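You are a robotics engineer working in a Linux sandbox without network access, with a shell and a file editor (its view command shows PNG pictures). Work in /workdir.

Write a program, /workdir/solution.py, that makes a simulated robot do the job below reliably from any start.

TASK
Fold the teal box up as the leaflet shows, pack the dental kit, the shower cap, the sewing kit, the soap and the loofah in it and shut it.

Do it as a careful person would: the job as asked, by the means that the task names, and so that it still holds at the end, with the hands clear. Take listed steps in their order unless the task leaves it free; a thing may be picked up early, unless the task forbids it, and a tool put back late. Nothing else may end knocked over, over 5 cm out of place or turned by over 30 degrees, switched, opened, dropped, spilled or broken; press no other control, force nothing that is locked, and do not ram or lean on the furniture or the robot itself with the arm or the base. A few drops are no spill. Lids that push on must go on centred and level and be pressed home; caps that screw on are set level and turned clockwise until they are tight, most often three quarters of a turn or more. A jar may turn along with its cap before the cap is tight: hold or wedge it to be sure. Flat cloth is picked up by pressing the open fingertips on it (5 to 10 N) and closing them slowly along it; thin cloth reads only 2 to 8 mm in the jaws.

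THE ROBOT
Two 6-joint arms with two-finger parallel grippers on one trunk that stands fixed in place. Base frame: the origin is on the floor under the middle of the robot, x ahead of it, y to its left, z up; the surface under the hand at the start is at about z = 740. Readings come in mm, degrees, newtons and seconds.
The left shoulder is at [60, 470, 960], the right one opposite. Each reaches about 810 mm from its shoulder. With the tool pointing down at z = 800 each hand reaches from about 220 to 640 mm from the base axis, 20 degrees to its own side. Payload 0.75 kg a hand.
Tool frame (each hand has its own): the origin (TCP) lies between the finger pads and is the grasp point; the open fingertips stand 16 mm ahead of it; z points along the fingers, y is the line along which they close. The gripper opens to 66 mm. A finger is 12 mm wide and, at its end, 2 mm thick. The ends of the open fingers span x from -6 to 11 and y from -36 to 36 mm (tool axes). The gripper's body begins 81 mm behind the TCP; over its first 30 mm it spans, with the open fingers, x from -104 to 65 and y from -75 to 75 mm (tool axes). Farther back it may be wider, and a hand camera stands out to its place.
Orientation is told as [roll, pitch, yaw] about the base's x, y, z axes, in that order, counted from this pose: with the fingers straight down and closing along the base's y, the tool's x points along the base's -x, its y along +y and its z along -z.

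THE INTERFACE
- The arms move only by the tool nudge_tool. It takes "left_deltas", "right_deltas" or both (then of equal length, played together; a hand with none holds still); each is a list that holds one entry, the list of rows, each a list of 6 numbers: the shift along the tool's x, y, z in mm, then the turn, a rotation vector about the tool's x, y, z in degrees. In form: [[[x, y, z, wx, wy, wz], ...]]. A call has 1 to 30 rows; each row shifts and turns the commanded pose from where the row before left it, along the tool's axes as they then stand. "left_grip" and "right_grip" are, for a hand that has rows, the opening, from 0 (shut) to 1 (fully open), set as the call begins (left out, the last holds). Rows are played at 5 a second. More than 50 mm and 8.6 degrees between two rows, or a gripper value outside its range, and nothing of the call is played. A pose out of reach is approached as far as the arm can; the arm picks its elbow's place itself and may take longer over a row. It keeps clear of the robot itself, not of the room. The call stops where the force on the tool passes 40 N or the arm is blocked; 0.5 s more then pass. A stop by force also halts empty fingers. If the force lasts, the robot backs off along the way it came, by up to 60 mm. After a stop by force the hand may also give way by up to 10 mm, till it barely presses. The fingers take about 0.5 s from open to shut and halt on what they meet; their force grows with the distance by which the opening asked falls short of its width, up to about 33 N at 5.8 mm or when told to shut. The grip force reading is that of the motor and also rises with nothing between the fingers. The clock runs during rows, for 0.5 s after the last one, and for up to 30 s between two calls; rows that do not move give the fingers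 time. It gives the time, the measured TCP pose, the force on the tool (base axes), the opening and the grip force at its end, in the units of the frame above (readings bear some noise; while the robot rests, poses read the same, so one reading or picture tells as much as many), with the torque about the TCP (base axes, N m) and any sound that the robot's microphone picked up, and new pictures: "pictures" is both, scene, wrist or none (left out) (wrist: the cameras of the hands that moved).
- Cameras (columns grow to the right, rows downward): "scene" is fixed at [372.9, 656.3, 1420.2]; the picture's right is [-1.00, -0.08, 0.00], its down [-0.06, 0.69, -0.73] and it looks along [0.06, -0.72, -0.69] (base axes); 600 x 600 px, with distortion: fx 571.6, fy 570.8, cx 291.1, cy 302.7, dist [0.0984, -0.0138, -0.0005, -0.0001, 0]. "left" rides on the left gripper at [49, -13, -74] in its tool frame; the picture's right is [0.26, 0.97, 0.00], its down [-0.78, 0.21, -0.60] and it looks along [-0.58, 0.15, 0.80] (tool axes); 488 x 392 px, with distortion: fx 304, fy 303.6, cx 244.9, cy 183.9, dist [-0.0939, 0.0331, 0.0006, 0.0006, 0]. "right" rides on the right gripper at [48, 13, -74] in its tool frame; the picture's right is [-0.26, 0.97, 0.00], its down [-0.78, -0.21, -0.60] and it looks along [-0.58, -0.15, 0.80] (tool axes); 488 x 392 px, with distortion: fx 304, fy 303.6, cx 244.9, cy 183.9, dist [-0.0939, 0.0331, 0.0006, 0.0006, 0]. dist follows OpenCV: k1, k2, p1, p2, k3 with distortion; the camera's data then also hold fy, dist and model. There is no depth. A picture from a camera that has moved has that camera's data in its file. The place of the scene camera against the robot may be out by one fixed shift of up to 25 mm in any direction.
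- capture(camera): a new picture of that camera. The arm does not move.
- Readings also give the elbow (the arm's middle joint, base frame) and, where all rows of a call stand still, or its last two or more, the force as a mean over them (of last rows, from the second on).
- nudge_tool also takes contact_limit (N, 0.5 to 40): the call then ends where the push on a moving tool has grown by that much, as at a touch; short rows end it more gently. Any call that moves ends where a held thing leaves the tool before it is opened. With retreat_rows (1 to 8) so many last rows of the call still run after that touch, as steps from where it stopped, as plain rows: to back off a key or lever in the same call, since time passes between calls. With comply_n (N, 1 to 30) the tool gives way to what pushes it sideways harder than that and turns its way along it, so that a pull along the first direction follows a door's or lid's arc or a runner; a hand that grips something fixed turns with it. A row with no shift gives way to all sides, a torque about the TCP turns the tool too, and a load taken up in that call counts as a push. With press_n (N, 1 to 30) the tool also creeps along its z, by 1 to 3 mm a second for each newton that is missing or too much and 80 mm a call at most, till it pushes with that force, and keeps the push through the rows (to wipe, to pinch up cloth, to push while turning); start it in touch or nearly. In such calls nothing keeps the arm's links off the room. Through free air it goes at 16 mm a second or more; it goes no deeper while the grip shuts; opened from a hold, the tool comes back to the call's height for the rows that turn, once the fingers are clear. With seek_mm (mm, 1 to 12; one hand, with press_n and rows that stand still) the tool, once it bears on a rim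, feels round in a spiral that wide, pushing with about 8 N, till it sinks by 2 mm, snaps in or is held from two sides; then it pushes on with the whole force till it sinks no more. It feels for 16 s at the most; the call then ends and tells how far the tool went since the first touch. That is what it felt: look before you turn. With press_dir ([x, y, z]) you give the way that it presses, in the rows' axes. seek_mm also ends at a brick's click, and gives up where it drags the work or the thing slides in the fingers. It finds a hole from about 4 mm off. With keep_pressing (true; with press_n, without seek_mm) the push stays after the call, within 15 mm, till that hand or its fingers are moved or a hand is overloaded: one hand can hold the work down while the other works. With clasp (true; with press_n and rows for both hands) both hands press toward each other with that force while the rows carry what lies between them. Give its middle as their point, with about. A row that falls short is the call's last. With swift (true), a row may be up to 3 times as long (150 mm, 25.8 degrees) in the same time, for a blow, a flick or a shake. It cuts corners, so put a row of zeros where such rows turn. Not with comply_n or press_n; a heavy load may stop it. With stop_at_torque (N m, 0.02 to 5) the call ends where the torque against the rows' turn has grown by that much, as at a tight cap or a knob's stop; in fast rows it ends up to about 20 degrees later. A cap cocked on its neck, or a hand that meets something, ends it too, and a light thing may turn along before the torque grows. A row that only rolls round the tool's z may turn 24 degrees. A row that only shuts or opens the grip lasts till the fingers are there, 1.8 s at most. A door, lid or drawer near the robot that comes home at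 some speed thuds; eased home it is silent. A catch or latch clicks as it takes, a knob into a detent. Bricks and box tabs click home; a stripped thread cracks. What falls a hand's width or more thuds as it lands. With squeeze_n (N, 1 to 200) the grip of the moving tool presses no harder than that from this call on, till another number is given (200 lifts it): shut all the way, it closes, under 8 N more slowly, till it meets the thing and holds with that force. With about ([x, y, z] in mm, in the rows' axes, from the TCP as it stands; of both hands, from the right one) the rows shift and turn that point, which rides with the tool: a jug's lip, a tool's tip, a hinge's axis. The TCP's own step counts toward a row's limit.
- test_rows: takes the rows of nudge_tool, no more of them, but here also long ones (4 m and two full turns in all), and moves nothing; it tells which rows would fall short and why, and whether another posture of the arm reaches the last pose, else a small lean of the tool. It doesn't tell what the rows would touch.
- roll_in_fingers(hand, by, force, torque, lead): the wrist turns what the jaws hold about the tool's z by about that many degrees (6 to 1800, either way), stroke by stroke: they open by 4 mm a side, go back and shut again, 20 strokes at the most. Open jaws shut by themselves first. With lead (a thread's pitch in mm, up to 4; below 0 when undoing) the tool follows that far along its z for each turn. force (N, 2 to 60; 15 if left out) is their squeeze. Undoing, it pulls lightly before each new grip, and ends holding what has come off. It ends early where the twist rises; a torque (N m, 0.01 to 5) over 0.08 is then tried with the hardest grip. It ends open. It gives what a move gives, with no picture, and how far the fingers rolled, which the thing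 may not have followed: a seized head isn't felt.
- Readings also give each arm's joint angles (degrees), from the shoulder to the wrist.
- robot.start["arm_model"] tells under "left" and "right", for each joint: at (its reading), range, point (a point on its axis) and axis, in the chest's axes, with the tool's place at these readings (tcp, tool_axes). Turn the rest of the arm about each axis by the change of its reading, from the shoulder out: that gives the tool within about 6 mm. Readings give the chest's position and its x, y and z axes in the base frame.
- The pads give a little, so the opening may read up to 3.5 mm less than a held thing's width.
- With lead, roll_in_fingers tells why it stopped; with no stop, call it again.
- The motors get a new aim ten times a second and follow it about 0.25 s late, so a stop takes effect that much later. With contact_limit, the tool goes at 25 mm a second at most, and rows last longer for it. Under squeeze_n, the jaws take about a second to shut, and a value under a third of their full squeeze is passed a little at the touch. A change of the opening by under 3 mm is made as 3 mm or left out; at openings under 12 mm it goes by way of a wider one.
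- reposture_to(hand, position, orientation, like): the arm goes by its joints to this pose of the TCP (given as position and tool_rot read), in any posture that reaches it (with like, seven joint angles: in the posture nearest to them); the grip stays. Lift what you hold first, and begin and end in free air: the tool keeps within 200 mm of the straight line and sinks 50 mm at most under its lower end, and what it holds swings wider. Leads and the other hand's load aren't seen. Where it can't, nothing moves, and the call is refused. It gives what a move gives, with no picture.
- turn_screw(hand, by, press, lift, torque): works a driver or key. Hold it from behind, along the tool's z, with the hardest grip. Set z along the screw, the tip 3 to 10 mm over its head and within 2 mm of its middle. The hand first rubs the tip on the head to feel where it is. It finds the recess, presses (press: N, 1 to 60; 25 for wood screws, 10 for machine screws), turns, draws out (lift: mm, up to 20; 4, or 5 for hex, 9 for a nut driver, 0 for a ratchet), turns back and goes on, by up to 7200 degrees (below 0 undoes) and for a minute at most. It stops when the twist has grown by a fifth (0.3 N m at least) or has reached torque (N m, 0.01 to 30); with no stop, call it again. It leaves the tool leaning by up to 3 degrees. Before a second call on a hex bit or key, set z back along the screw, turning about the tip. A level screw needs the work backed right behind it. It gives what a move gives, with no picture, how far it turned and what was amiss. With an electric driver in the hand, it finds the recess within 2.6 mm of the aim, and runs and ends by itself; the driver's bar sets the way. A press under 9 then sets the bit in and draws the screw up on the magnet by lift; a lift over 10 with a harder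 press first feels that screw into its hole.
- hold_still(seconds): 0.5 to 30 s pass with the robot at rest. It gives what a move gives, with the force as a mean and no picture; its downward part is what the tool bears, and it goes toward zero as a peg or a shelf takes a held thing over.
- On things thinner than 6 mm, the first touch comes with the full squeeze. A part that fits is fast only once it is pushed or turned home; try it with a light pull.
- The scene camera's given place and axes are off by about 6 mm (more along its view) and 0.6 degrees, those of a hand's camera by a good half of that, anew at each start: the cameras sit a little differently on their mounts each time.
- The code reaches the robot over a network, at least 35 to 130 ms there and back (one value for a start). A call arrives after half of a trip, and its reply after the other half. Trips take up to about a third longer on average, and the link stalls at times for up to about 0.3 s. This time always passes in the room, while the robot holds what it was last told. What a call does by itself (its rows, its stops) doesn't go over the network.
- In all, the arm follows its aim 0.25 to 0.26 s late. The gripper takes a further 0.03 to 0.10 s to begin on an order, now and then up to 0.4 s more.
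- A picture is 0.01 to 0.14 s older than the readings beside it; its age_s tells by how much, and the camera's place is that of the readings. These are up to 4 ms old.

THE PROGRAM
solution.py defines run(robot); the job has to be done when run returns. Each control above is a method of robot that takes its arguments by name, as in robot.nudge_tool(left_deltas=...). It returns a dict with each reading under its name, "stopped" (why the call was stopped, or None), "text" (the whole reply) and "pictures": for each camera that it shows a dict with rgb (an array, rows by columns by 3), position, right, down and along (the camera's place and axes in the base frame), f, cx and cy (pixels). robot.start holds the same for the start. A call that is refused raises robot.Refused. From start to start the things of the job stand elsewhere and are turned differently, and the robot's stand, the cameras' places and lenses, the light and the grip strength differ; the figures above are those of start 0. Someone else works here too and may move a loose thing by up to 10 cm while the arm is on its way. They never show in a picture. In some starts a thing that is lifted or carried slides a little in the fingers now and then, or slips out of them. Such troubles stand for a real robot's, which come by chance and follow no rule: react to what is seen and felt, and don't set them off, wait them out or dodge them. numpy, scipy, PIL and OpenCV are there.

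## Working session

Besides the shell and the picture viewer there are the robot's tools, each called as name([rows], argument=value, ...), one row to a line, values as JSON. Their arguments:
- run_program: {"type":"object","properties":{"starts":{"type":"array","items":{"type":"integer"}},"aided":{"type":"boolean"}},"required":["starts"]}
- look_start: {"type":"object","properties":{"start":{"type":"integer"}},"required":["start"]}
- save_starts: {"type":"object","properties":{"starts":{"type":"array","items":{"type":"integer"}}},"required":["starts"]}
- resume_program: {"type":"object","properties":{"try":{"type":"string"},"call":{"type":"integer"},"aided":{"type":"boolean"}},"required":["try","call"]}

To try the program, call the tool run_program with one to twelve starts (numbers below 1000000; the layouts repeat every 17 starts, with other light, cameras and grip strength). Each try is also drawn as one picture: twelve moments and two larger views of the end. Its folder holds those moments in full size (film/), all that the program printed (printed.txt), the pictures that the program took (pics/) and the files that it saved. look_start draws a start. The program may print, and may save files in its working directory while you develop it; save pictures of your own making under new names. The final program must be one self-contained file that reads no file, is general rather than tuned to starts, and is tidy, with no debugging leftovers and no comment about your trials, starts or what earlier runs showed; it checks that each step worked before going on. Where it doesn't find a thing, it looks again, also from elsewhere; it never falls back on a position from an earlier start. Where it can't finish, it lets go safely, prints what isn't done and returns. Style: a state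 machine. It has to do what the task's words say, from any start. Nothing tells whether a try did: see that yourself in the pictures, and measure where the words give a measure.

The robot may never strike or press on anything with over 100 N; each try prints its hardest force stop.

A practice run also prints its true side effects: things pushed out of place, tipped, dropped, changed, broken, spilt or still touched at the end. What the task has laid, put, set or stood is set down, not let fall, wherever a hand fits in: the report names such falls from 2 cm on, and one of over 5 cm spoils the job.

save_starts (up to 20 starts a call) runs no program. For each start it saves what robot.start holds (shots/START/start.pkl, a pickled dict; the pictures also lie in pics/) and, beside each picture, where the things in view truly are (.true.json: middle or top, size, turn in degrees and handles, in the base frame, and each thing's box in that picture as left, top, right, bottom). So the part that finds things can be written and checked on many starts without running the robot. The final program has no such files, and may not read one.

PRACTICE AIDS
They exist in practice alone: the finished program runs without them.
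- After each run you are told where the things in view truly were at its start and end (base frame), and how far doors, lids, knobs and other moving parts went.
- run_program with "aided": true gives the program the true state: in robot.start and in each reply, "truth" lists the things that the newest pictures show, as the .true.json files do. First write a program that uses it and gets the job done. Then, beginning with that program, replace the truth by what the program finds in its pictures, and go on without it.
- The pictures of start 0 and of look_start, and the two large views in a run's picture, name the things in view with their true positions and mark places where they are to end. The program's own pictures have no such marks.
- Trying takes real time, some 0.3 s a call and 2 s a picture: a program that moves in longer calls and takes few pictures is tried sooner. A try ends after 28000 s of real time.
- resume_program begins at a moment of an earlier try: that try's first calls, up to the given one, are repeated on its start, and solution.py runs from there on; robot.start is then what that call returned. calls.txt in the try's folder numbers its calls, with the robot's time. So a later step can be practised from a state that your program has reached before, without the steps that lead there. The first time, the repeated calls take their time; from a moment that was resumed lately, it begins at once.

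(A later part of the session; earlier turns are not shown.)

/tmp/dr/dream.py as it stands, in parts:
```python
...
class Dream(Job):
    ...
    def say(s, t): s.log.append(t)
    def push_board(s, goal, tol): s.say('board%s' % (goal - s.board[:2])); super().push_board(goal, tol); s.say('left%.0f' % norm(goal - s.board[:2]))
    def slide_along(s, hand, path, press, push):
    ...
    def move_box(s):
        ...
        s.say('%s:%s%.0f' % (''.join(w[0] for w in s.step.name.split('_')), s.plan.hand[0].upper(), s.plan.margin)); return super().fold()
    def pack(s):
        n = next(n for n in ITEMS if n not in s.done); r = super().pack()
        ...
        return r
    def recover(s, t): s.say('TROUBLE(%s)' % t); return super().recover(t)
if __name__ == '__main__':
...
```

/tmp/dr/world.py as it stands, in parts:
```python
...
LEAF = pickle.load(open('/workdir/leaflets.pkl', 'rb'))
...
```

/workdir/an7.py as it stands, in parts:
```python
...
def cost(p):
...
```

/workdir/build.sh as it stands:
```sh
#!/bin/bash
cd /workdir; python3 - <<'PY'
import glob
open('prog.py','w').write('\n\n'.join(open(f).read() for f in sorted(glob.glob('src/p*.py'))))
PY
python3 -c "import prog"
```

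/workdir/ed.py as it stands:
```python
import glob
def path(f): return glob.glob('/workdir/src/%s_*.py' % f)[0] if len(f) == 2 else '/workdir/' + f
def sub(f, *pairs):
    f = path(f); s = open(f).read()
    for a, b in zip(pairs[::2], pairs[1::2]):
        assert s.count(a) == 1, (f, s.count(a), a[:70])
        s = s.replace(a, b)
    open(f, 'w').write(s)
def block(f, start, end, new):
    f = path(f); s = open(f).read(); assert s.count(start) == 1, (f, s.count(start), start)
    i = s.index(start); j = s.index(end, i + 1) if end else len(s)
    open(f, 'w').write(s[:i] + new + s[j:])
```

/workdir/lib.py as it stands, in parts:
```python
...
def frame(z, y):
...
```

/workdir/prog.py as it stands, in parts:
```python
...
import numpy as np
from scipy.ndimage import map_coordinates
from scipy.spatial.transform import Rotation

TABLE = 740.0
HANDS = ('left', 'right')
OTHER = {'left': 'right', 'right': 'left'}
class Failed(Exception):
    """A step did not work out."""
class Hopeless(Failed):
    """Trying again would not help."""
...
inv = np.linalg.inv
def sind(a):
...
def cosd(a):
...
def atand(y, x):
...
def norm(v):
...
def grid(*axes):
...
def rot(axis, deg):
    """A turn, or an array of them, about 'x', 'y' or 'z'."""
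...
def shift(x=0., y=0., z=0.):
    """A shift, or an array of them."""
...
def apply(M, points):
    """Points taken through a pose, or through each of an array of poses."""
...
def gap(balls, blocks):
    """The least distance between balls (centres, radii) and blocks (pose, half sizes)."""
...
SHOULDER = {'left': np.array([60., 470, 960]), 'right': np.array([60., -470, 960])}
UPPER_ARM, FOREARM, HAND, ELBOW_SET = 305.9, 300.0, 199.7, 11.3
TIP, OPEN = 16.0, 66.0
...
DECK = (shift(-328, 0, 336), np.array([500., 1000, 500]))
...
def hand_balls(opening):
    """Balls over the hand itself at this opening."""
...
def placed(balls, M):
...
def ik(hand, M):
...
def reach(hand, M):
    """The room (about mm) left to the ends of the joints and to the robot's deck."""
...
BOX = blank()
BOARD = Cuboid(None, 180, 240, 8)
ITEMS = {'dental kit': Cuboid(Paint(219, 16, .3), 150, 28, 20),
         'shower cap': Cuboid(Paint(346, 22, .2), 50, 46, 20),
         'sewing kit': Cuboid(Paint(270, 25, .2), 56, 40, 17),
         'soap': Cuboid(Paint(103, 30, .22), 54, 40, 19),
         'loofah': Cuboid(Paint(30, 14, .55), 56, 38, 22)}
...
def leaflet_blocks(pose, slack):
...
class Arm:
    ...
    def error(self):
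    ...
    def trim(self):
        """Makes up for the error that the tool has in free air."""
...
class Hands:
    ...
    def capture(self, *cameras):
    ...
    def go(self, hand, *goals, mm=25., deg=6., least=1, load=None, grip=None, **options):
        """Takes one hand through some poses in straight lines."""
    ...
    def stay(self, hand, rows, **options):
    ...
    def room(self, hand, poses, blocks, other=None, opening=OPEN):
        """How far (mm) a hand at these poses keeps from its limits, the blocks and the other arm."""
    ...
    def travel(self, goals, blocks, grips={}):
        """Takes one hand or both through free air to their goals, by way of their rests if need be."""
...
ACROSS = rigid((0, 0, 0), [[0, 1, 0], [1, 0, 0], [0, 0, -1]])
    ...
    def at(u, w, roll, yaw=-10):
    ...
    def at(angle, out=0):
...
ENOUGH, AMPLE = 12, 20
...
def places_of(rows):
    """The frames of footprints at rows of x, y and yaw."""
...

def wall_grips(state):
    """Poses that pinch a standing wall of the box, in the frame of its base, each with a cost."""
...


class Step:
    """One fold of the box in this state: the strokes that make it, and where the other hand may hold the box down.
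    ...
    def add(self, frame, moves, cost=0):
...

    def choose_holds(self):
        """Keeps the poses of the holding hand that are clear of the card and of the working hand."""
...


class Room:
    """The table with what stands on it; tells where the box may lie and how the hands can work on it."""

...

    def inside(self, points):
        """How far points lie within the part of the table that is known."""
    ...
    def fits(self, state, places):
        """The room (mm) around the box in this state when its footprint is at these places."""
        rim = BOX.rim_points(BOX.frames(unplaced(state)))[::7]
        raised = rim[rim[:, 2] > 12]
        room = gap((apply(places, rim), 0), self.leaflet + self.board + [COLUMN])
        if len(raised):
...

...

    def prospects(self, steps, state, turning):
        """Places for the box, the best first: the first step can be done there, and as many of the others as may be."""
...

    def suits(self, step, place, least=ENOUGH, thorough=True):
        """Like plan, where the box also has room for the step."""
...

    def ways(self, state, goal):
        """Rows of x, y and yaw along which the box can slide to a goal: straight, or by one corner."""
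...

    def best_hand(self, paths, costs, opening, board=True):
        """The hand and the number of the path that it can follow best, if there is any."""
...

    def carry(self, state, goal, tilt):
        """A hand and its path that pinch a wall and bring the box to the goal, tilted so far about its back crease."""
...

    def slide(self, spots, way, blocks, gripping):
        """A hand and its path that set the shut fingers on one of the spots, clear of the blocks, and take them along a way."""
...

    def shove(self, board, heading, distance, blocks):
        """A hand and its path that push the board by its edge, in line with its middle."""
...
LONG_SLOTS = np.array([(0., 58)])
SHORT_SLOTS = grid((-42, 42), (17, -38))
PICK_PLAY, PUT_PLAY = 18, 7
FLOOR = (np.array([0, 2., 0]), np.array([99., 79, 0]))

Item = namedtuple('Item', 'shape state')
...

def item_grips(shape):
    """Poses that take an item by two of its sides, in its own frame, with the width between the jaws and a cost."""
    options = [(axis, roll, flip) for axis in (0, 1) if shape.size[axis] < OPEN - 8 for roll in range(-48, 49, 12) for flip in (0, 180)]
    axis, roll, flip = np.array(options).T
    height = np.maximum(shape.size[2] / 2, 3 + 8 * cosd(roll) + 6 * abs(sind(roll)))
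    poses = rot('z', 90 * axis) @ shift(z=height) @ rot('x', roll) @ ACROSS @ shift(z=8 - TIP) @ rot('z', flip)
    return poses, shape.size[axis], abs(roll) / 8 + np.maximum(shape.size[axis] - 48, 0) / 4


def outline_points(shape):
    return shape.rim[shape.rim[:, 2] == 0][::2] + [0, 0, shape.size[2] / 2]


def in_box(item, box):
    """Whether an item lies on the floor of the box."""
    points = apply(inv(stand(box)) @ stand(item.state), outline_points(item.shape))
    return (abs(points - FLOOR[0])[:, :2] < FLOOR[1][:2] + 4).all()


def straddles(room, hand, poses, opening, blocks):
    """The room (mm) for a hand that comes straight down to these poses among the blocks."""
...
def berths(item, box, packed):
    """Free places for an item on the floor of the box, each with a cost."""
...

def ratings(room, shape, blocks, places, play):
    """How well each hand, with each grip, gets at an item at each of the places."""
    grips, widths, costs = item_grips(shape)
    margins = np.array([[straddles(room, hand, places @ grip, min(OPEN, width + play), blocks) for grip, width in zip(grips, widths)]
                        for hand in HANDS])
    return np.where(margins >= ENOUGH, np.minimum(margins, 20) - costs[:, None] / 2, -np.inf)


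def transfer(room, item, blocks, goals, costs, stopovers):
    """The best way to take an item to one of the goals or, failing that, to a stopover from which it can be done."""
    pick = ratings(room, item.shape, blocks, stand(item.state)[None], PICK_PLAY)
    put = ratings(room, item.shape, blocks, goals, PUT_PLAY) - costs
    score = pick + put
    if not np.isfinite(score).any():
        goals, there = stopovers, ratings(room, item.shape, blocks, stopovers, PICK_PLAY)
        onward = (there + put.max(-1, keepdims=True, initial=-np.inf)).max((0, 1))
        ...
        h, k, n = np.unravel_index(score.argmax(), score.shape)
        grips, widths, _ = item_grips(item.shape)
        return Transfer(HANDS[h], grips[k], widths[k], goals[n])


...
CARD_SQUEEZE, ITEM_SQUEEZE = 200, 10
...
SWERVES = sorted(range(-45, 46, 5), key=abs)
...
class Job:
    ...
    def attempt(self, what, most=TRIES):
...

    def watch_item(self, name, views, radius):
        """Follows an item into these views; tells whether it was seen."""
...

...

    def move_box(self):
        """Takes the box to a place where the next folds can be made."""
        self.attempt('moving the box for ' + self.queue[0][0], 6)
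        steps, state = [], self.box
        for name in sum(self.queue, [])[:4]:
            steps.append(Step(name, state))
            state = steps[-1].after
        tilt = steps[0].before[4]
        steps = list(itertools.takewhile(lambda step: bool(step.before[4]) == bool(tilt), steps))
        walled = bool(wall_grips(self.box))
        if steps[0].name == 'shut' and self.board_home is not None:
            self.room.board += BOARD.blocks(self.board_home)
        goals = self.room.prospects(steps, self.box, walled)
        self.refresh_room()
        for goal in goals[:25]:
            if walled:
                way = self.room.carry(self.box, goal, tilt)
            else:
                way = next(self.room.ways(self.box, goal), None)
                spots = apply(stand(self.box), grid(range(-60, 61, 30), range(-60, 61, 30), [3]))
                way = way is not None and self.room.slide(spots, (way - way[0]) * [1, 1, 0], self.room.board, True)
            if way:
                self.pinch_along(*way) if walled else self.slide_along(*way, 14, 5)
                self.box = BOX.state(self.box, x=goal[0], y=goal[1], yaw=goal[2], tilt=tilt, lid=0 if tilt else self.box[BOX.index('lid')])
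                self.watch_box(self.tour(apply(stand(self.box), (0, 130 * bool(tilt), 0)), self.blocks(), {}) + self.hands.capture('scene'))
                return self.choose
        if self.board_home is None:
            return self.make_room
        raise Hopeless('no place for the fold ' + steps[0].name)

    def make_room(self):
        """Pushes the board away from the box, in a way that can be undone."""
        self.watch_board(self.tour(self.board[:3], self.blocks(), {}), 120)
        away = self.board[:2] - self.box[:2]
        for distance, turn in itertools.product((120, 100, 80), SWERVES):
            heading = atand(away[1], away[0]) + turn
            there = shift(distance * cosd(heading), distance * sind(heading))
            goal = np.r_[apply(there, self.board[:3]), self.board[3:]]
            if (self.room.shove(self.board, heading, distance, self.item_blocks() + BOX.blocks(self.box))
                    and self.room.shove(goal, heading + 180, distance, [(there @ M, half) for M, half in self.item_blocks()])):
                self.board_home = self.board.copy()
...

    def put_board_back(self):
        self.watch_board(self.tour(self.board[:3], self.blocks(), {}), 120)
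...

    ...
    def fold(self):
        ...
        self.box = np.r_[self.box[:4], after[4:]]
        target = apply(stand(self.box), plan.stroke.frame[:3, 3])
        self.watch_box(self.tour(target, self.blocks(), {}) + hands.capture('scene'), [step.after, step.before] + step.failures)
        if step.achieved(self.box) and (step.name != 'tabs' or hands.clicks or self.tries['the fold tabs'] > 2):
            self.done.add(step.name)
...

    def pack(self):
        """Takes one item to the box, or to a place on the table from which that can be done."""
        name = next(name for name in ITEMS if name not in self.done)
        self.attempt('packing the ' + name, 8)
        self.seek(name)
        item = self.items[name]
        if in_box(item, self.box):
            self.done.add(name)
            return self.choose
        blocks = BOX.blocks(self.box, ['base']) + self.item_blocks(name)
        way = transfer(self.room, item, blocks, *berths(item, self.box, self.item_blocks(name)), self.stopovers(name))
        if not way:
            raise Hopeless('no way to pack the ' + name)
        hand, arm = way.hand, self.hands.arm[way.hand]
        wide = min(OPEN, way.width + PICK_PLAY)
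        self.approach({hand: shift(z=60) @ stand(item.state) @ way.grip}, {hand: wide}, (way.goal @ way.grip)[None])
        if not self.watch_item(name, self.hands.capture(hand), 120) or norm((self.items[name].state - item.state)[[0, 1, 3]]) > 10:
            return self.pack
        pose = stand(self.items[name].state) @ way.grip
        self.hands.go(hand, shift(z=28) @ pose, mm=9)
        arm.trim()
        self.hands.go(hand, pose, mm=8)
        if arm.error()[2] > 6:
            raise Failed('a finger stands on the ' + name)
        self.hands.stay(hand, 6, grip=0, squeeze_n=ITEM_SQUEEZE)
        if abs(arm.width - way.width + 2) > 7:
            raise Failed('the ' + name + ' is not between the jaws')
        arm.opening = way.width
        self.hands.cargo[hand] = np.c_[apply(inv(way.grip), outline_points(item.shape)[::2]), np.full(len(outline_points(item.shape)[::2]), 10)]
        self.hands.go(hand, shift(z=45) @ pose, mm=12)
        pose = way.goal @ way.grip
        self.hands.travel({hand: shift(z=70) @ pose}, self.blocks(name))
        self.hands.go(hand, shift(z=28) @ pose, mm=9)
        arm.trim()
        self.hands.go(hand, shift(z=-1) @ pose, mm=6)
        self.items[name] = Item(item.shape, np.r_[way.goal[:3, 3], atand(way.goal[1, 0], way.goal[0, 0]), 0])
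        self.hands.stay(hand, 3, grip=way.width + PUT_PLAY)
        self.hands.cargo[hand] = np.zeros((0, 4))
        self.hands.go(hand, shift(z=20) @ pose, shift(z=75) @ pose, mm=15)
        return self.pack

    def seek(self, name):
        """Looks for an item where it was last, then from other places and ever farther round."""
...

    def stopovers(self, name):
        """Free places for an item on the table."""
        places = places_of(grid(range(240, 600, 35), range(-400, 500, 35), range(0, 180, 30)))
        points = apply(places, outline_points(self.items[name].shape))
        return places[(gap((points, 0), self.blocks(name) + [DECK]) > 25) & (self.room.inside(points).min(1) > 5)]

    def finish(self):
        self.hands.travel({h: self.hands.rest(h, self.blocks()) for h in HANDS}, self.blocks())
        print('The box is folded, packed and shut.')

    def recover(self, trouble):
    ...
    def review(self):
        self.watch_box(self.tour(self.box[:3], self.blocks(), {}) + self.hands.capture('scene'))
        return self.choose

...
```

View /workdir/v/a.png

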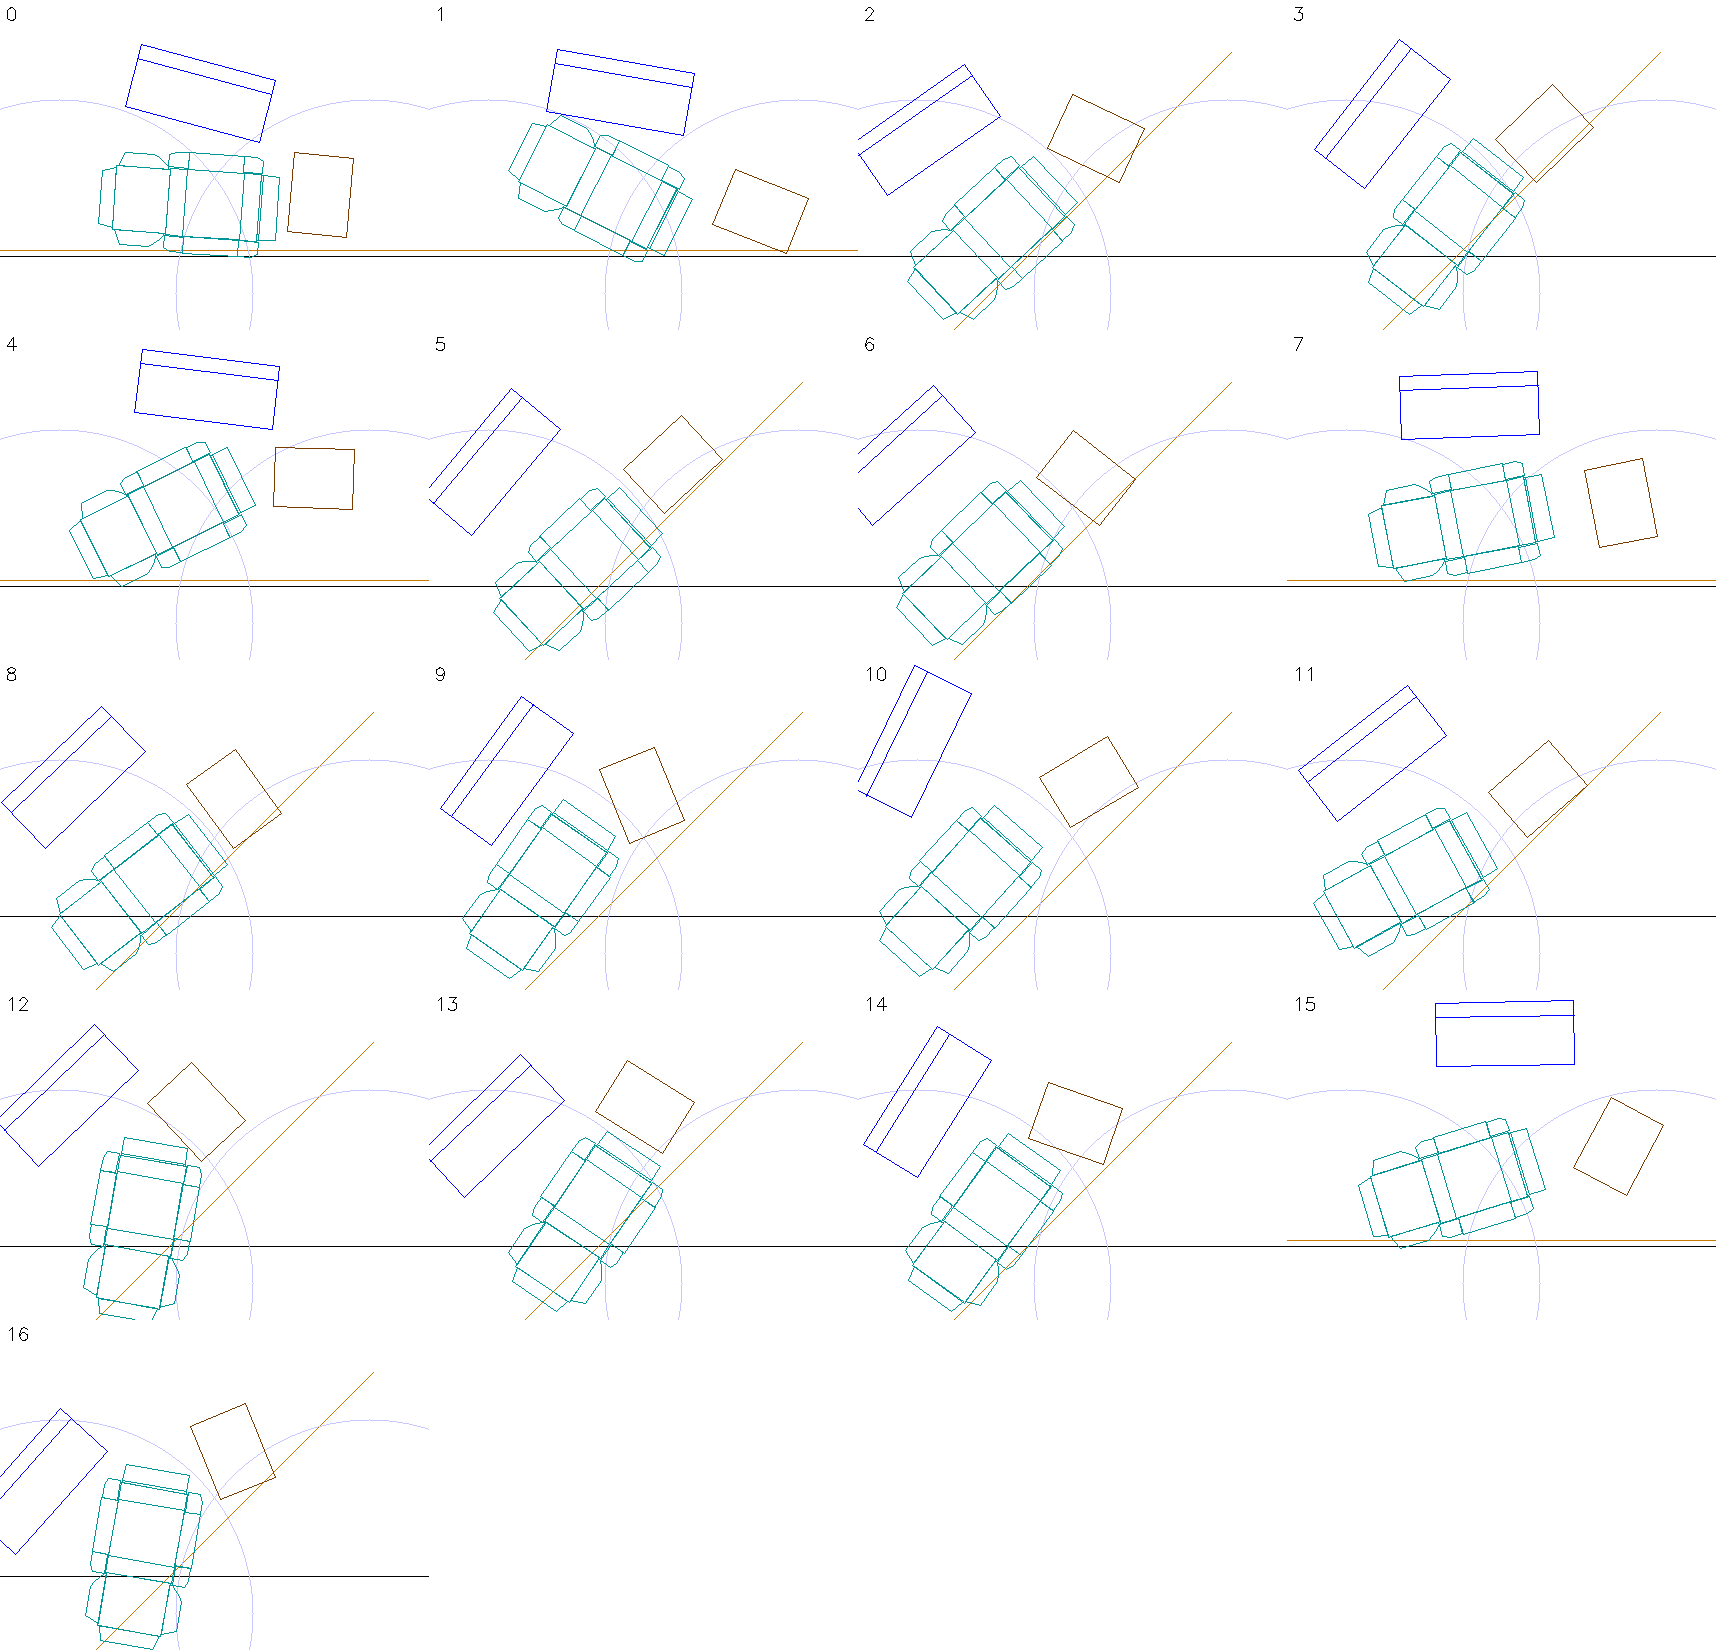

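```bash
cd /workdir && python3 - <<'EOF'
from ed import *
sub('p1', "from scipy.ndimage import map_coordinates\n", "from scipy.ndimage import map_coordinates\nfrom scipy.sparse import csgraph, csr_matrix\nfrom scipy.spatial import cKDTree\n")
block('p6', "    def prospects(", "    def suits(", '''    def prospects(self, steps, chart, merit):
        """Places on a chart, the best first: the first step can be done there, and as many of the others as may be."""
        places = places_of(chart.rows)
        clear = np.where(np.isfinite(chart.far), 30., 0)
        for s in steps[0].states[::-1]:
            ok = clear >= ENOUGH
            clear[ok] = np.minimum(clear[ok], self.fits(s, places[ok]))
        fitting = np.flatnonzero(clear >= ENOUGH)
        fitting = fitting[steps[0].within_reach(places[fitting])]
        scores = {}
        for k in np.random.default_rng(0).permutation(fitting)[:2000]:
            plan = self.plan(steps[0], places[k], AMPLE - 4, False)
            if plan:
                scores[k] = clear[k] / 3 - chart.far[k] / 35 + 2 * plan.score
            if len(scores) == 120:
                break
        rated = []
        for value, k in sorted(zip(list(scores.values()) + merit(places[list(scores)]), scores), reverse=True)[:60]:
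            if not self.plan(steps[0], places[k], AMPLE - 4):
                continue
            for step in steps[1:]:
                plan = self.suits(step, places[k], AMPLE - 4, False)
                if not plan:
                    break
                value += 6 + plan.score / 3
            rated.append((value, k))
        return [k for _, k in sorted(rated, reverse=True)]

''')
block('p6', "    def ways(", "    def best_hand(", "")
block('p6', "    def carry(", "    def slide(", '''    def legs(self, states):
        """Hands with their paths that pinch a wall and take the box through these states, and the state after each."""
        grips, costs = map(np.array, zip(*wall_grips(states[0])))
        paths = np.array([BOX.frames(s)[0] for s in states]) @ grips[:, None]
        legs, first = [], 0
        while first < len(states) - 1:
            margins = np.array([self.free(hand, paths[:, first:], 36) for hand in HANDS])
            jumps = np.array([abs(np.diff(ik(hand, paths[:, first:]), axis=1)).max(-1) > 60 for hand in HANDS])
            margins = np.minimum.accumulate(np.where(np.insert(jumps, 0, False, -1), 0, margins), -1)
            steady = [s[4] in (states[0][4], states[-1][4]) for s in states[first:]]
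            ends = np.flatnonzero((margins >= ENOUGH + 2).any((0, 1)) & steady)
            if not ends.any() or len(legs) == 4:
                return None
            h, k = np.unravel_index(np.argmax(np.minimum(margins[..., ends[-1]], 28) - costs - 99 * (margins[..., ends[-1]] < ENOUGH)), margins.shape[:2])
            legs.append((HANDS[h], paths[k, first:first + ends[-1] + 1], states[first + ends[-1]]))
            first += ends[-1]
        return legs

''')
sub('p6', '''    def choose_holds(self):''', '''    def within_reach(self, places):
        """A quick test of places for the box: whether the wrists could be near enough to the shoulders."""
        def near(hand, poses):
            wrists = poses[..., :3, 3] - HAND * poses[..., :3, 2]
            shoulders = np.einsum('nji,nj->ni', places[:, :3, :3], SHOULDER[hand] - places[:, :3, 3])
            return np.any([(norm(shoulders[:, None] - w) < 592).all(1) for w in wrists], 0)

        return np.any([near(hand, self.keys) & (near(other, self.holds[::3, None]) if self.press else True) for hand, other in OTHER.items()], 0)

    def choose_holds(self):''')
sub('p6', '''class Room:
''', '''class Chart:
    """The places to which the box in this state can slide, as rows of x, y and yaw, with the ways there."""

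    def __init__(self, room, state, turning):
        self.room, self.state = room, state
        here = state[[0, 1, 3]]
        cells = grid(range(-30, 31), range(-45, 46), range(-30 * turning, 30 * turning + 1))
        rows = here + cells * [16, 16, 6]
        reached = np.min([norm(rows[:, :2] - at[:2]) for at in SHOULDER.values()], 0) < 760
        cells = cells[reached & (rows[:, 0] > min(230, here[0] - 1)) & (abs(rows[:, 1] - 60) < max(330, abs(here[1] - 60) + 1)) | ~cells.any(1)]
        cells = cells[np.argsort(norm(cells), kind='stable')]
        clear = room.fits(state, places_of(here + cells * [16, 16, 6]))
        free = clear >= min(6, clear[0] - 2)
        self.rows = here + cells[free] * [16, 16, 6]
        i, j = cKDTree(cells[free]).query_pairs(1.8, output_type='ndarray').T
        lengths = norm((self.rows[i] - self.rows[j]) * [1, 1, 2]) * (1 + 6 / np.clip(clear[free][j], 2, 30))
        graph = csr_matrix((lengths, (i, j)), shape=(len(self.rows),) * 2)
        self.far, self.before = csgraph.dijkstra(graph, False, 0, return_predecessors=True)

    def way(self, k):
        """The states of the box along a smooth way to a place."""
        way = [k]
        while way[-1]:
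            way.append(self.before[way[-1]])
        way = self.rows[way[::-1]]
        for _ in range(30 * (len(way) > 2)):
            smooth = (way[:-2] + way[1:-1] + way[2:]) / 3
            ok = self.room.fits(self.state, places_of(smooth)) >= np.minimum(self.room.fits(self.state, places_of(way[1:-1])), 16)
            way[1:-1][ok] = smooth[ok]
        return [BOX.state(self.state, x=x, y=y, yaw=yaw) for x, y, yaw in way]


class Room:
''')
sub('p6', '''        """The room (mm) around the box in this state when its footprint is at these places."""
''', '''        """The room (mm) around the box in this state when its footprint is at these places."""
        if len(places) > 2000:
            return np.concatenate([self.fits(state, part) for part in np.array_split(places, len(places) // 1000)])
''')
block('p8', "    def move_box(self):", "    def put_board_back(", '''    def move_box(self):
        """Takes the box to a place where the next folds can be made, or where it can be packed and shut."""
        self.attempt('moving the box for ' + self.queue[0][0], 7)
        steps, state = [], self.box
        for name in sum(self.queue, [])[:4]:
            steps.append(Step(name, state))
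            state = steps[-1].after
        tilt = steps[0].before[4]
        steps = list(itertools.takewhile(lambda step: bool(step.before[4]) == bool(tilt), steps))
        walled = bool(wall_grips(self.box))
        chart = Chart(self.room, BOX.state(self.box, tilt=max(tilt, self.box[4])), walled)
        unpacked = [name for name in ITEMS if name not in self.done and steps[0].name == 'shut']
        if unpacked and self.board_home is not None:
            self.room.board += BOARD.blocks(self.board_home)
        goals = self.room.prospects(steps, chart, lambda places: 25 * sum((self.ease(name, places) for name in unpacked), np.zeros(len(places))))
        self.refresh_room()
        for way in map(chart.way, goals[:25]):
            if walled:
                legs = self.room.legs(tipping(self.box, way[0][4])[:-1] + way + tipping(way[-1], tilt)[1:])
            else:
                spots = apply(stand(self.box), grid(range(-60, 61, 30), range(-60, 61, 30), [3]))
                leg = self.room.slide(spots, (np.array(way) - way[0])[:, :3], self.room.board, True)
                legs = leg and len(way) > 1 and [(*leg, way[-1])]
            for hand, path, state in legs or []:
                self.pinch_along(hand, path) if walled else self.slide_along(hand, path, 14, 5)
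                self.box = state
                self.look_at_box((0, 130 * bool(state[4]), 0), [BOX.state(state, tilt=t) for t in (0, state[BOX.index('back')])])
            if legs:
                return self.choose
        if self.board_home is None and steps[0].name != 'shut':
            return self.make_room
        raise Hopeless('no place for the fold ' + steps[0].name)

    def make_room(self):
        """Pushes the board away from the box, in a way that can be undone."""
        self.watch_board(self.tour(self.board[:3], self.blocks(), {}), 120)
        away = self.board[:2] - self.box[:2]
        for distance, turn in itertools.product((120, 100, 80, 60, 40), SWERVES):
            heading = atand(away[1], away[0]) + turn
            there = shift(distance * cosd(heading), distance * sind(heading))
            goal = np.r_[apply(there, self.board[:3]), self.board[3:]]
            if (self.room.shove(self.board, heading, distance, self.item_blocks() + BOX.blocks(self.box))
                    and self.room.shove(goal, heading + 180, distance, [(there @ M, half) for M, half in self.item_blocks()])):
                self.board_home = self.board.copy()
                self.push_board(goal[:2], 20)
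                return self.choose
        raise Hopeless('no room can be made')

''')
sub('p6', '''def wall_grips(state):''', '''def tipping(state, tilt):
    """The states of the box while it is rocked about its back crease to this tilt."""
    return [BOX.state(state, tilt=t) for t in np.linspace(state[4], tilt, int(np.ceil(abs(tilt - state[4]) / 4)) + 1)]


def wall_grips(state):''')
sub('p8', '''    def watch_item(self, name, views, radius):''', '''    def look_at_box(self, point=(0, 0, 0), rivals=()):
        """Looks at a point in the frame of the box with all cameras; gives the views."""
        views = self.tour(apply(stand(self.box), point), self.blocks(), {}) + self.hands.capture('scene')
        self.watch_box(views, rivals)
        return views

    def watch_item(self, name, views, radius):''',
'''        target = apply(stand(self.box), plan.stroke.frame[:3, 3])
        self.watch_box(self.tour(target, self.blocks(), {}) + hands.capture('scene'), [step.after, step.before] + step.failures)
''', '''        self.look_at_box(plan.stroke.frame[:3, 3], [step.after, step.before] + step.failures)
''', "        self.watch_box(self.tour(self.box[:3], self.blocks(), {}) + self.hands.capture('scene'))\n", "        self.look_at_box()\n")
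block('p8', "    def pack(self):", "    def seek(", '''    def pack(self):
        """Takes an item to the box, or to a place from which that can be done; the one with the least choice goes first."""
        names = sorted((name for name in ITEMS if name not in self.done), key=lambda name: self.ease(name, stand(self.box)[None])[0] or 9)
        name = next(filter(self.find_transfer, names), None)
        if not name:
            return self.move_box
        self.attempt('packing the ' + name, 8)
        self.seek(name)
        way = self.find_transfer(name)
        if way and self.pick(name, way):
            self.put(name, way)
            self.seek(name)
            if in_box(self.items[name], self.box):
                self.done.add(name)
        return self.choose

    def ease(self, name, places):
        """For each place of the box, the share of its slots to which an item can be taken directly."""
        home = np.eye(4) if self.board_home is None else stand(self.board_home) @ inv(stand(self.board))
        shape, state = self.items[name]
        return slot_share(self.room, shape, home @ stand(state), [(home @ M, half) for M, half in self.item_blocks(name)],
                          BOX.state(unplaced(self.box), tilt=0), places)

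    def find_transfer(self, name):
        item, others = self.items[name], self.item_blocks(name)
        return transfer(self.room, item, BOX.blocks(self.box, ['base']) + others, *berths(item, self.box, others), self.stopovers(name))

    def pick(self, name, way):
        """Lifts an item; tells whether it was still where it had been seen."""
        hands, hand, arm = self.hands, way.hand, self.hands.arm[way.hand]
        shape, state = self.items[name]
        wide = min(OPEN, way.width + PICK_PLAY)
        self.approach({hand: shift(z=60) @ stand(state) @ way.grip}, {hand: wide}, (way.goal @ way.grip)[None])
        if not self.watch_item(name, hands.capture(hand), 120) or norm((self.items[name].state - state)[[0, 1, 3]]) > 10:
            return False
        pose = stand(self.items[name].state) @ way.grip
        hands.go(hand, shift(z=28) @ pose, mm=9)
        arm.trim()
        hands.go(hand, pose, mm=8)
        if arm.error()[2] > 6:
            raise Failed('a finger stands on the ' + name)
        hands.stay(hand, 6, grip=0, squeeze_n=ITEM_SQUEEZE)
        if abs(arm.width - way.width + 2) > 7:
            raise Failed('the ' + name + ' is not between the jaws')
        arm.opening = way.width
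        points = apply(inv(way.grip), outline_points(shape)[::2])
        hands.cargo[hand] = np.c_[points, np.full(len(points), 10)]
        hands.go(hand, shift(z=45) @ pose, mm=12)
        return True

    def put(self, name, way):
        """Carries the held item to its goal and sets it down."""
        hands, hand = self.hands, way.hand
        pose = way.goal @ way.grip
        hands.travel({hand: shift(z=70) @ pose}, self.blocks(name))
        hands.go(hand, shift(z=28) @ pose, mm=9)
        hands.arm[hand].trim()
        hands.go(hand, shift(z=-1) @ pose, mm=6)
        self.items[name] = Item(self.items[name].shape, np.r_[way.goal[:3, 3], atand(way.goal[1, 0], way.goal[0, 0]), 0])
        hands.stay(hand, 3, grip=way.width + PUT_PLAY)
        hands.cargo[hand] = np.zeros((0, 4))
        hands.go(hand, shift(z=20) @ pose, shift(z=75) @ pose, mm=15)

''')
block('p8', "    def stopovers(", "    def finish(", '''    def stopovers(self, name):
        """Free places for an item on the table and on the board."""
        outline = outline_points(self.items[name].shape)
        table = places_of(grid(range(240, 600, 35), range(-400, 500, 35), range(0, 180, 30)))
        table = table[(gap((apply(table, outline), 0), self.blocks(name) + [DECK]) > 25) & (self.room.inside(apply(table, outline)).min(1) > 5)]
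        board = places_of(grid(range(-60, 61, 20), range(-90, 91, 30), range(0, 180, 30)))
        board = stand(self.board) @ shift(z=BOARD.thick - TABLE) @ board[(abs(apply(board, outline)[..., :2]) < BOARD.size[:2] / 2 + 8).all((1, 2))]
        return np.r_[table, board[gap((apply(board, outline), 0), self.item_blocks(name) + BOX.blocks(self.box)) > 12]]

''')
sub('p7', "FLOOR = (np.array([0, 2., 0]), np.array([99., 79, 0]))", "FLOOR = (np.array([0, 5., 0]), np.array([91., 76, 0]))",
 '''def transfer(''', '''def slot_share(room, shape, pose, blocks, box, places):
    """For each place of the box, the share of the slots to which one hand can take an item from this pose."""
    grips, widths, _ = item_grips(shape)
    slots = LONG_SLOTS if shape.size[0] > 100 else SHORT_SLOTS
    spots = (shift(*slots.T, 3)[:, None] @ rot('z', np.arange(0, 360, 90 if len(slots) > 1 else 180)))
    reached = np.zeros((len(places), len(slots)), bool)
    for h, k in np.argwhere(np.isfinite(ratings(room, shape, blocks, pose[None], PICK_PLAY)[..., 0])):
        poses = spots @ grips[k]
        clear = gap(placed(hand_balls(widths[k] + PUT_PLAY), poses), BOX.blocks(box, ['base'])) > 0
        reached |= ((reach(HANDS[h], places[:, None, None] @ poses) > ENOUGH + 4) & clear).any(-1)
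    return reached.mean(1)


def transfer(''')
sub('p7', '''def ratings(room, shape, blocks, places, play):
    """How well each hand, with each grip, gets at an item at each of the places."""
    grips, widths, costs = item_grips(shape)
    margins = np.array([[straddles(room, hand, places @ grip, min(OPEN, width + play), blocks) for grip, width in zip(grips, widths)]
                        for hand in HANDS])
''', '''def ratings(room, shape, blocks, places, play, wanted=True):
    """How well each hand, with each (wanted) grip, gets at an item at each of the places."""
    grips, widths, costs = item_grips(shape)
    margins = np.zeros((len(HANDS), len(grips), len(places)))
    for h, k in np.argwhere(np.broadcast_to(wanted, margins.shape[:2])):
        margins[h, k] = straddles(room, HANDS[h], places @ grips[k], min(OPEN, widths[k] + play), blocks)
''', '''    put = ratings(room, item.shape, blocks, goals, PUT_PLAY) - costs
    score = pick + put
    if not np.isfinite(score).any():
''', '''    score = pick + ratings(room, item.shape, blocks, goals, PUT_PLAY, np.isfinite(pick[..., 0])) - costs
    if np.isfinite(pick).any() and not np.isfinite(score).any():
        put = ratings(room, item.shape, blocks, goals, PUT_PLAY) - costs
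''')
block('dream.py', "    def pack(s):", "    def recover(", '''    def put(s, n, way):
        super().put(n, way); s.say(n[:2] + ':' + way.hand[0] + '%.0f' % np.degrees(np.arccos(-way.grip[2, 2] * .99999)) + ('' if in_box(s.items[n], s.box) else '~'))
    def pinch_along(s, hand, path): s.say(hand[0] + '>'); super().pinch_along(hand, path)
''')
EOF
./build.sh; cat > bg.sh <<'EOF'
#!/bin/bash
# bg.sh layouts... : dream in the background (2 at a time) from a frozen copy; results in /workdir/dream.txt
mkdir -p /tmp/dr && cp /workdir/{prog,dream,fake,world}.py /workdir/layouts.pkl /tmp/dr/ && cd /tmp/dr || exit 1
export OMP_NUM_THREADS=1 OPENBLAS_NUM_THREADS=1
echo "$@" | tr ' ' '\n' | nohup nice -n 19 xargs -P ${P:-2} -n 1 python3 dream.py > /workdir/dream.txt 2>&1 &
[ -n "$WAIT" ] && wait && cat /workdir/dream.txt
EOF
time WAIT=1 ./bg.sh 0 3 7 8
```

```text
0 drag:l0 ->[330 131 -4  0] r:L28 l> ->[378 163 26  0] l:R28 rfe:L26 lfe:R20 rbe:L28 l> ->[362 35 -10  0] lbe:L28 f:R28 i:R28 t:R28 b:R27 l> ->[522 99 86 36] rw:L28 lw:R28 l> ->[506 275 134 36] f:R28 l> ->[330 -13 -22  0] de:r12 sh:r0 se:r0 so:r0 lo:r0 s:L28 | DONE sim 749 calls 402 pics 160 cpu 149 low 16
3 r:L28 l> ->[365 177 76  0] l:R28 l> ->[365 177 64  0] rfe:L16 ->[365 177 64  0] board[ 61 -104] push:r15 left1 l> ->[397 65 34  0] lfe:R28 rbe:L28 lbe:R18 f:R20 i:R28 t:R28 b:R27 r> ->[ 525 -127  28  36] rw:L28 lw:R28 f:L28 l> ->[317 65  4  0] board[-60 103] push:r30 left1 sh:r36 se:r12 so:l36 lo:r0 l> ->[ 317  17 -134  0] l> ->[ 317  33 -140  0] l> ->[ 333  49 -134  0] l> ->[ 333  65 -128  0] l> ->[ 333  49 -128  0] l> ->[ 317  17 -134  0] TROUBLE(moving the box for shut keeps failing) | FAIL sim 756 calls 419 pics 181 cpu 173 low 15
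7 r:L27 l> ->[379 162 29  0] l:R28 rfe:L19 lfe:R20 rbe:L28 l> ->[379 34 -7  0] lbe:L28 f:R28 i:R28 t:R28 b:R21 l> ->[ 539 -110  53  36] rw:L28 lw:R28 f:L28 l> ->[363 82 -7  0] sh:r0 se:r12 so:r24 lo:r24 de:r0~ de:l24 s:L28 | DONE sim 723 calls 388 pics 159 cpu 111 low 19
8 r:L28 l> ->[351 190 80  0] l:R24 l> ->[367 206 32  0] rfe:L23 rbe:L28 ->[367 206 32  0] board[ 63 -102] push:r30 left1 l> ->[351 62 158  0] lfe:L28 lbe:R28 f:L28 i:L28 t:L28 l> ->[335 206 176  0] b:L28 lw:R24 f:R28 l> ->[335 254 200 36] rw:R28 l> ->[335 62 308  0] board[-62 101] push:r30 left1 se:r24 sh:r24 so:r0 lo:r0 l> ->[351 110 296  0] l> ->[351 126 290  0] l> ->[351 110 296  0] l> ->[351 126 290  0] l> ->[351 110 296  0] l> ->[351 126 290  0] TROUBLE(moving the box for shut keeps failing) | FAIL sim 774 calls 430 pics 186 cpu 180 low 19
real	5m54.563s
user	9m45.640s
sys	0m13.194s
```

```bash
cd /workdir && cat > t2.py <<'EOF'
import pickle
from prog import *
from world import BOX as BX, BOARD as BD, LEAF
LAY = pickle.load(open('layouts.pkl', 'rb'))
for n in range(17):
    room = Room(np.array([[0,0],[1,0],[0,1.]])); room.leaflet = leaflet_blocks(stand(np.array([*LEAF[n][:2], TABLE, LEAF[n][2]])), 10)
    items = {k: Item(s, s.state(x=t['centre'][0], y=t['centre'][1], z=748, yaw=t['yaw'])) for k, s in ITEMS.items() for t in [LAY[n][1].get(k)] if t}
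    out = []
    for k, it in items.items():
        r = ratings(room, it.shape, [b for m, o in items.items() if m != k for b in o.shape.blocks(o.state)], stand(it.state)[None], PICK_PLAY)[..., 0]
        g = item_grips(it.shape)[0]; tilt = np.degrees(np.arccos(-g[:, 2, 2] * .99999))
        out.append(k[:2] + ('(%d,%d,%d)' % tuple(it.state[[0, 1, 3]]) if k[0] == 'd' else '') + ':' + '/'.join('%.0f' % tilt[np.isfinite(x)].min() if np.isfinite(x).any() else '-' for x in r))
    print(n, *out)
EOF
python3 t2.py
```

```text
0 de(268,-315,85):-/0 sh:-/0 se:-/0 so:-/0 lo:-/0
1 de(275,-440,158):-/0 sh:-/0 se:-/0 so:-/0 lo:-/0
2 de(569,12,-25):36/- sh:36/12 se:-/24 so:-/0 lo:-/0
3 de(612,-200,-136):-/12 sh:-/24 se:-/0 so:36/12 lo:48/0
4 de(503,-210,-2):-/0 sh:-/0 se:-/0 so:-/0 lo:-/0
5 de(604,-157,-137):-/12 sh:-/24 se:-/0 so:24/24 lo:24/0
6 de(444,-115,142):48/0 sh:-/12 se:12/12 so:48/36 lo:12/36
7 de(334,-379,101):-/0 sh:-/0 se:-/0 so:-/0 lo:-/0
8 de(604,-9,-54):-/- sh:24/24 se:-/12 so:24/0 lo:-/0
9 de(627,40,-68):-/- sh:24/- se:-/36 so:12/24 lo:36/0
10 de(532,27,31):-/36 sh:48/12 se:-/48 so:-/12 lo:-/-
11 de(623,-179,-139):-/24 sh:-/24 se:-/0 so:36/24 lo:36/0
12 de(514,-6,133):24/- sh:48/- se:12/- so:-/- lo:24/-
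13 de(643,70,-32):-/- sh:24/48 se:-/- so:36/12 lo:-/24
14 de(576,74,-19):24/- sh:24/24 se:-/- so:48/0 lo:-/24
15 de(558,-394,-118):-/0 sh:-/0 se:-/0 so:-/0 lo:-/0
16 de(636,-20,-68):-/- sh:36/36 se:-/24 so:24/0 lo:-/0
```

```bash
cd /workdir && cat > t3.py <<'EOF'
import pickle
from prog import *
r = pickle.load(open('shots/0/start.pkl','rb')); m = r['arm_model']['right']
print([j['range'] for j in (m['joints'] if isinstance(m, dict) and 'joints' in m else m)])
LAY = pickle.load(open('layouts.pkl', 'rb'))
for n in range(17):
    out = []
    for k, s in ITEMS.items():
        t = LAY[n][1].get(k); d = [np.array(t['centre'][:2]) - SHOULDER[h][:2] for h in HANDS]
        if min(map(norm, d)) > 650: out.append(k[:2] + ' ' + ' '.join('%s%.0f/%.0f' % (h[0], norm(v), abs((atand(v[1], v[0]) - t['yaw'] + 90) % 180 - 90)) for h, v in zip(HANDS, d) if norm(v) < 780))
    if out: print(n, ' | '.join(out))
EOF
python3 t3.py; ls shots | tr '\n' ' '
```

```text
0 1 10 11 12 13 14 15 16 2 3 4 5 6 7 8 9 Traceback (most recent call last):
  File "/workdir/t3.py", line 4, in <module>
    print([j['range'] for j in (m['joints'] if isinstance(m, dict) and 'joints' in m else m)])
           ~^^^^^^^^^
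TypeError: string indices must be integers, not 'str'
```

```bash
cd /workdir && sed -i "s/^print(\[j\['range'\].*/print({k: (v if k != 'joints' else [(n, j['range']) for n, j in v.items()]) for k, v in m.items() if k == 'joints'} or {k: v['range'] for k, v in m.items() if isinstance(v, dict)})/" t3.py && python3 t3.py
```

```text
{}
2 de l685/17 r701/68
5 sh l748/89 r663/5 | so l660/88 r661/2
6 so l714/4 r699/79
8 de l725/13 r713/86
9 de l712/31 r763/70 | se l717/23 r670/71
10 se l740/72 r715/8 | lo r707/1
11 sh l779/86 r669/6 | so l692/86 r665/2
12 sh l712/7 r731/89 | so l728/14
13 de l707/2 | sh l669/10 r703/77 | se l763/8 r731/69
14 de l650/19 r750/66 | se l725/23 r700/59
16 de l756/28 r731/74 | sh l678/23 r668/68
```

```bash
cd /workdir && python3 -c "
import pickle
r = pickle.load(open('shots/0/start.pkl','rb')); m = r['arm_model']['right']; print(m['range'])"; grep -n "66\|72" core.py lib.py | head; grep -h -o "out of reach[^\"]*" runs/*/calls.txt | sort | uniq -c | sort -rn | head -5
```

```text
[[-175.0, 175.0], [-104.0, 70.0], [0.0, 0.0], [2.0, 178.0], [-175.0, 175.0], [-105.0, 126.0], [-175.0, 175.0]]
core.py:12:TIP, OPEN = 16.0, 66.0
core.py:13:DECK_X, DECK_Z = 172.0, 836.0
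core.py:101:                   [[-96, 0, -115, 21], [-60, 0, -125, 14], [-25, 0, -141, 11], [0, 0, -125, 20], [2, 0, -166, 34], [1, 0, -206, 30]]]
core.py:116:    return np.minimum.reduce([596 - d, 3 * (66 - q[..., 1]), 3 * (121 - q[..., 4]), 3 * (q[..., 4] - 12),
```

```bash
cd /workdir && python3 - <<'EOF'
from ed import *
sub('p1', "3 * (66 - q[..., 1])", "3 * (67.5 - q[..., 1])")
block('p7', "def item_grips(", "def outline_points(", '''def item_grips(shape):
    """Poses that take an item by two of its sides, in its own frame, with the width between the jaws and a cost.

    Grips that lean or lie off the middle reach farther, and cost more than STRETCHED.
    """
    options = [(axis, roll, off, lean, flip) for axis in (0, 1) if shape.size[axis] < OPEN - 8
               for roll, off, lean, flip in itertools.product(range(-48, 49, 12), (0, .15, .3), (0, -13, 13), (0, 180))
               if (abs(roll) > 30 or not off and not lean) and (shape.size[axis] < 35 or not lean)]
    axis, roll, off, lean, flip = np.array(options).T
    width, length = shape.size[axis.astype(int)], shape.size[1 - axis.astype(int)]
    height = np.maximum(shape.size[2] / 2, 3 + 8 * cosd(roll) + 6 * abs(sind(roll))) + 18 * abs(sind(lean))
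    poses = (rot('z', 90 * axis) @ shift(0, -off * length * np.sign(roll), height) @ rot('y', lean) @ rot('x', roll)
             @ ACROSS @ shift(z=8 - TIP) @ rot('z', flip))
    stretch = 20 * off + abs(lean) / 3
    return poses, width, abs(roll) / 8 + np.maximum(width - 48, 0) / 4 + stretch + STRETCHED * (stretch > 0)


''')
sub('p7', "PICK_PLAY, PUT_PLAY = 18, 7\n", "PICK_PLAY, PUT_PLAY, STRETCHED = 18, 7, 9\n",
 "np.argwhere(np.isfinite(ratings(room, shape, blocks, pose[None], PICK_PLAY)[..., 0])):", "np.argwhere(np.isfinite(picks(room, shape, blocks, pose)[..., 0])):",
 "    pick = ratings(room, item.shape, blocks, stand(item.state)[None], PICK_PLAY)\n", "    grips, widths, grip_costs = item_grips(item.shape)\n    pick = picks(room, item.shape, blocks, stand(item.state))\n",
 "        put = ratings(room, item.shape, blocks, goals, PUT_PLAY) - costs\n", "        put = ratings(room, item.shape, blocks, goals, PUT_PLAY, grip_costs < STRETCHED) - costs\n",
 "stopovers, PICK_PLAY)", "stopovers, PICK_PLAY, np.isfinite(pick[..., 0]) | np.isfinite(put).any(-1))",
 "        grips, widths, _ = item_grips(item.shape)\n        return Transfer", "        return Transfer",
 "def slot_share(", '''def picks(room, shape, blocks, pose):
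    """The ratings for taking an item from this pose; a hand stretches only if it has to."""
    rating = ratings(room, shape, blocks, pose[None], PICK_PLAY)
    plain = item_grips(shape)[2][:, None] < STRETCHED
    return np.where(plain | ~(np.isfinite(rating) & plain).any(1, keepdims=True), rating, -np.inf)


def slot_share(''')
EOF
./build.sh; time python3 t2.py | grep -v ':-/0 sh:-/0 se:-/0'
```

```text
2 de(569,12,-25):36/- sh:36/12 se:-/24 so:48/0 lo:-/0
3 de(612,-200,-136):-/12 sh:-/24 se:-/0 so:36/12 lo:36/0
5 de(604,-157,-137):-/12 sh:-/24 se:-/0 so:24/24 lo:24/0
6 de(444,-115,142):36/0 sh:48/12 se:12/12 so:36/36 lo:12/36
8 de(604,-9,-54):36/- sh:24/24 se:-/12 so:24/0 lo:-/0
9 de(627,40,-68):36/- sh:12/48 se:48/24 so:12/12 lo:36/0
10 de(532,27,31):-/36 sh:36/12 se:-/36 so:-/12 lo:-/36
11 de(623,-179,-139):-/12 sh:-/24 se:-/0 so:36/24 lo:36/0
12 de(514,-6,133):24/- sh:36/48 se:12/48 so:48/- lo:24/-
13 de(643,70,-32):36/- sh:24/36 se:-/- so:36/12 lo:-/24
14 de(576,74,-19):24/- sh:24/24 se:48/48 so:36/0 lo:-/12
16 de(636,-20,-68):49/- sh:36/36 se:-/24 so:24/0 lo:-/0
real	0m10.520s
user	0m10.330s
sys	0m0.041s
```

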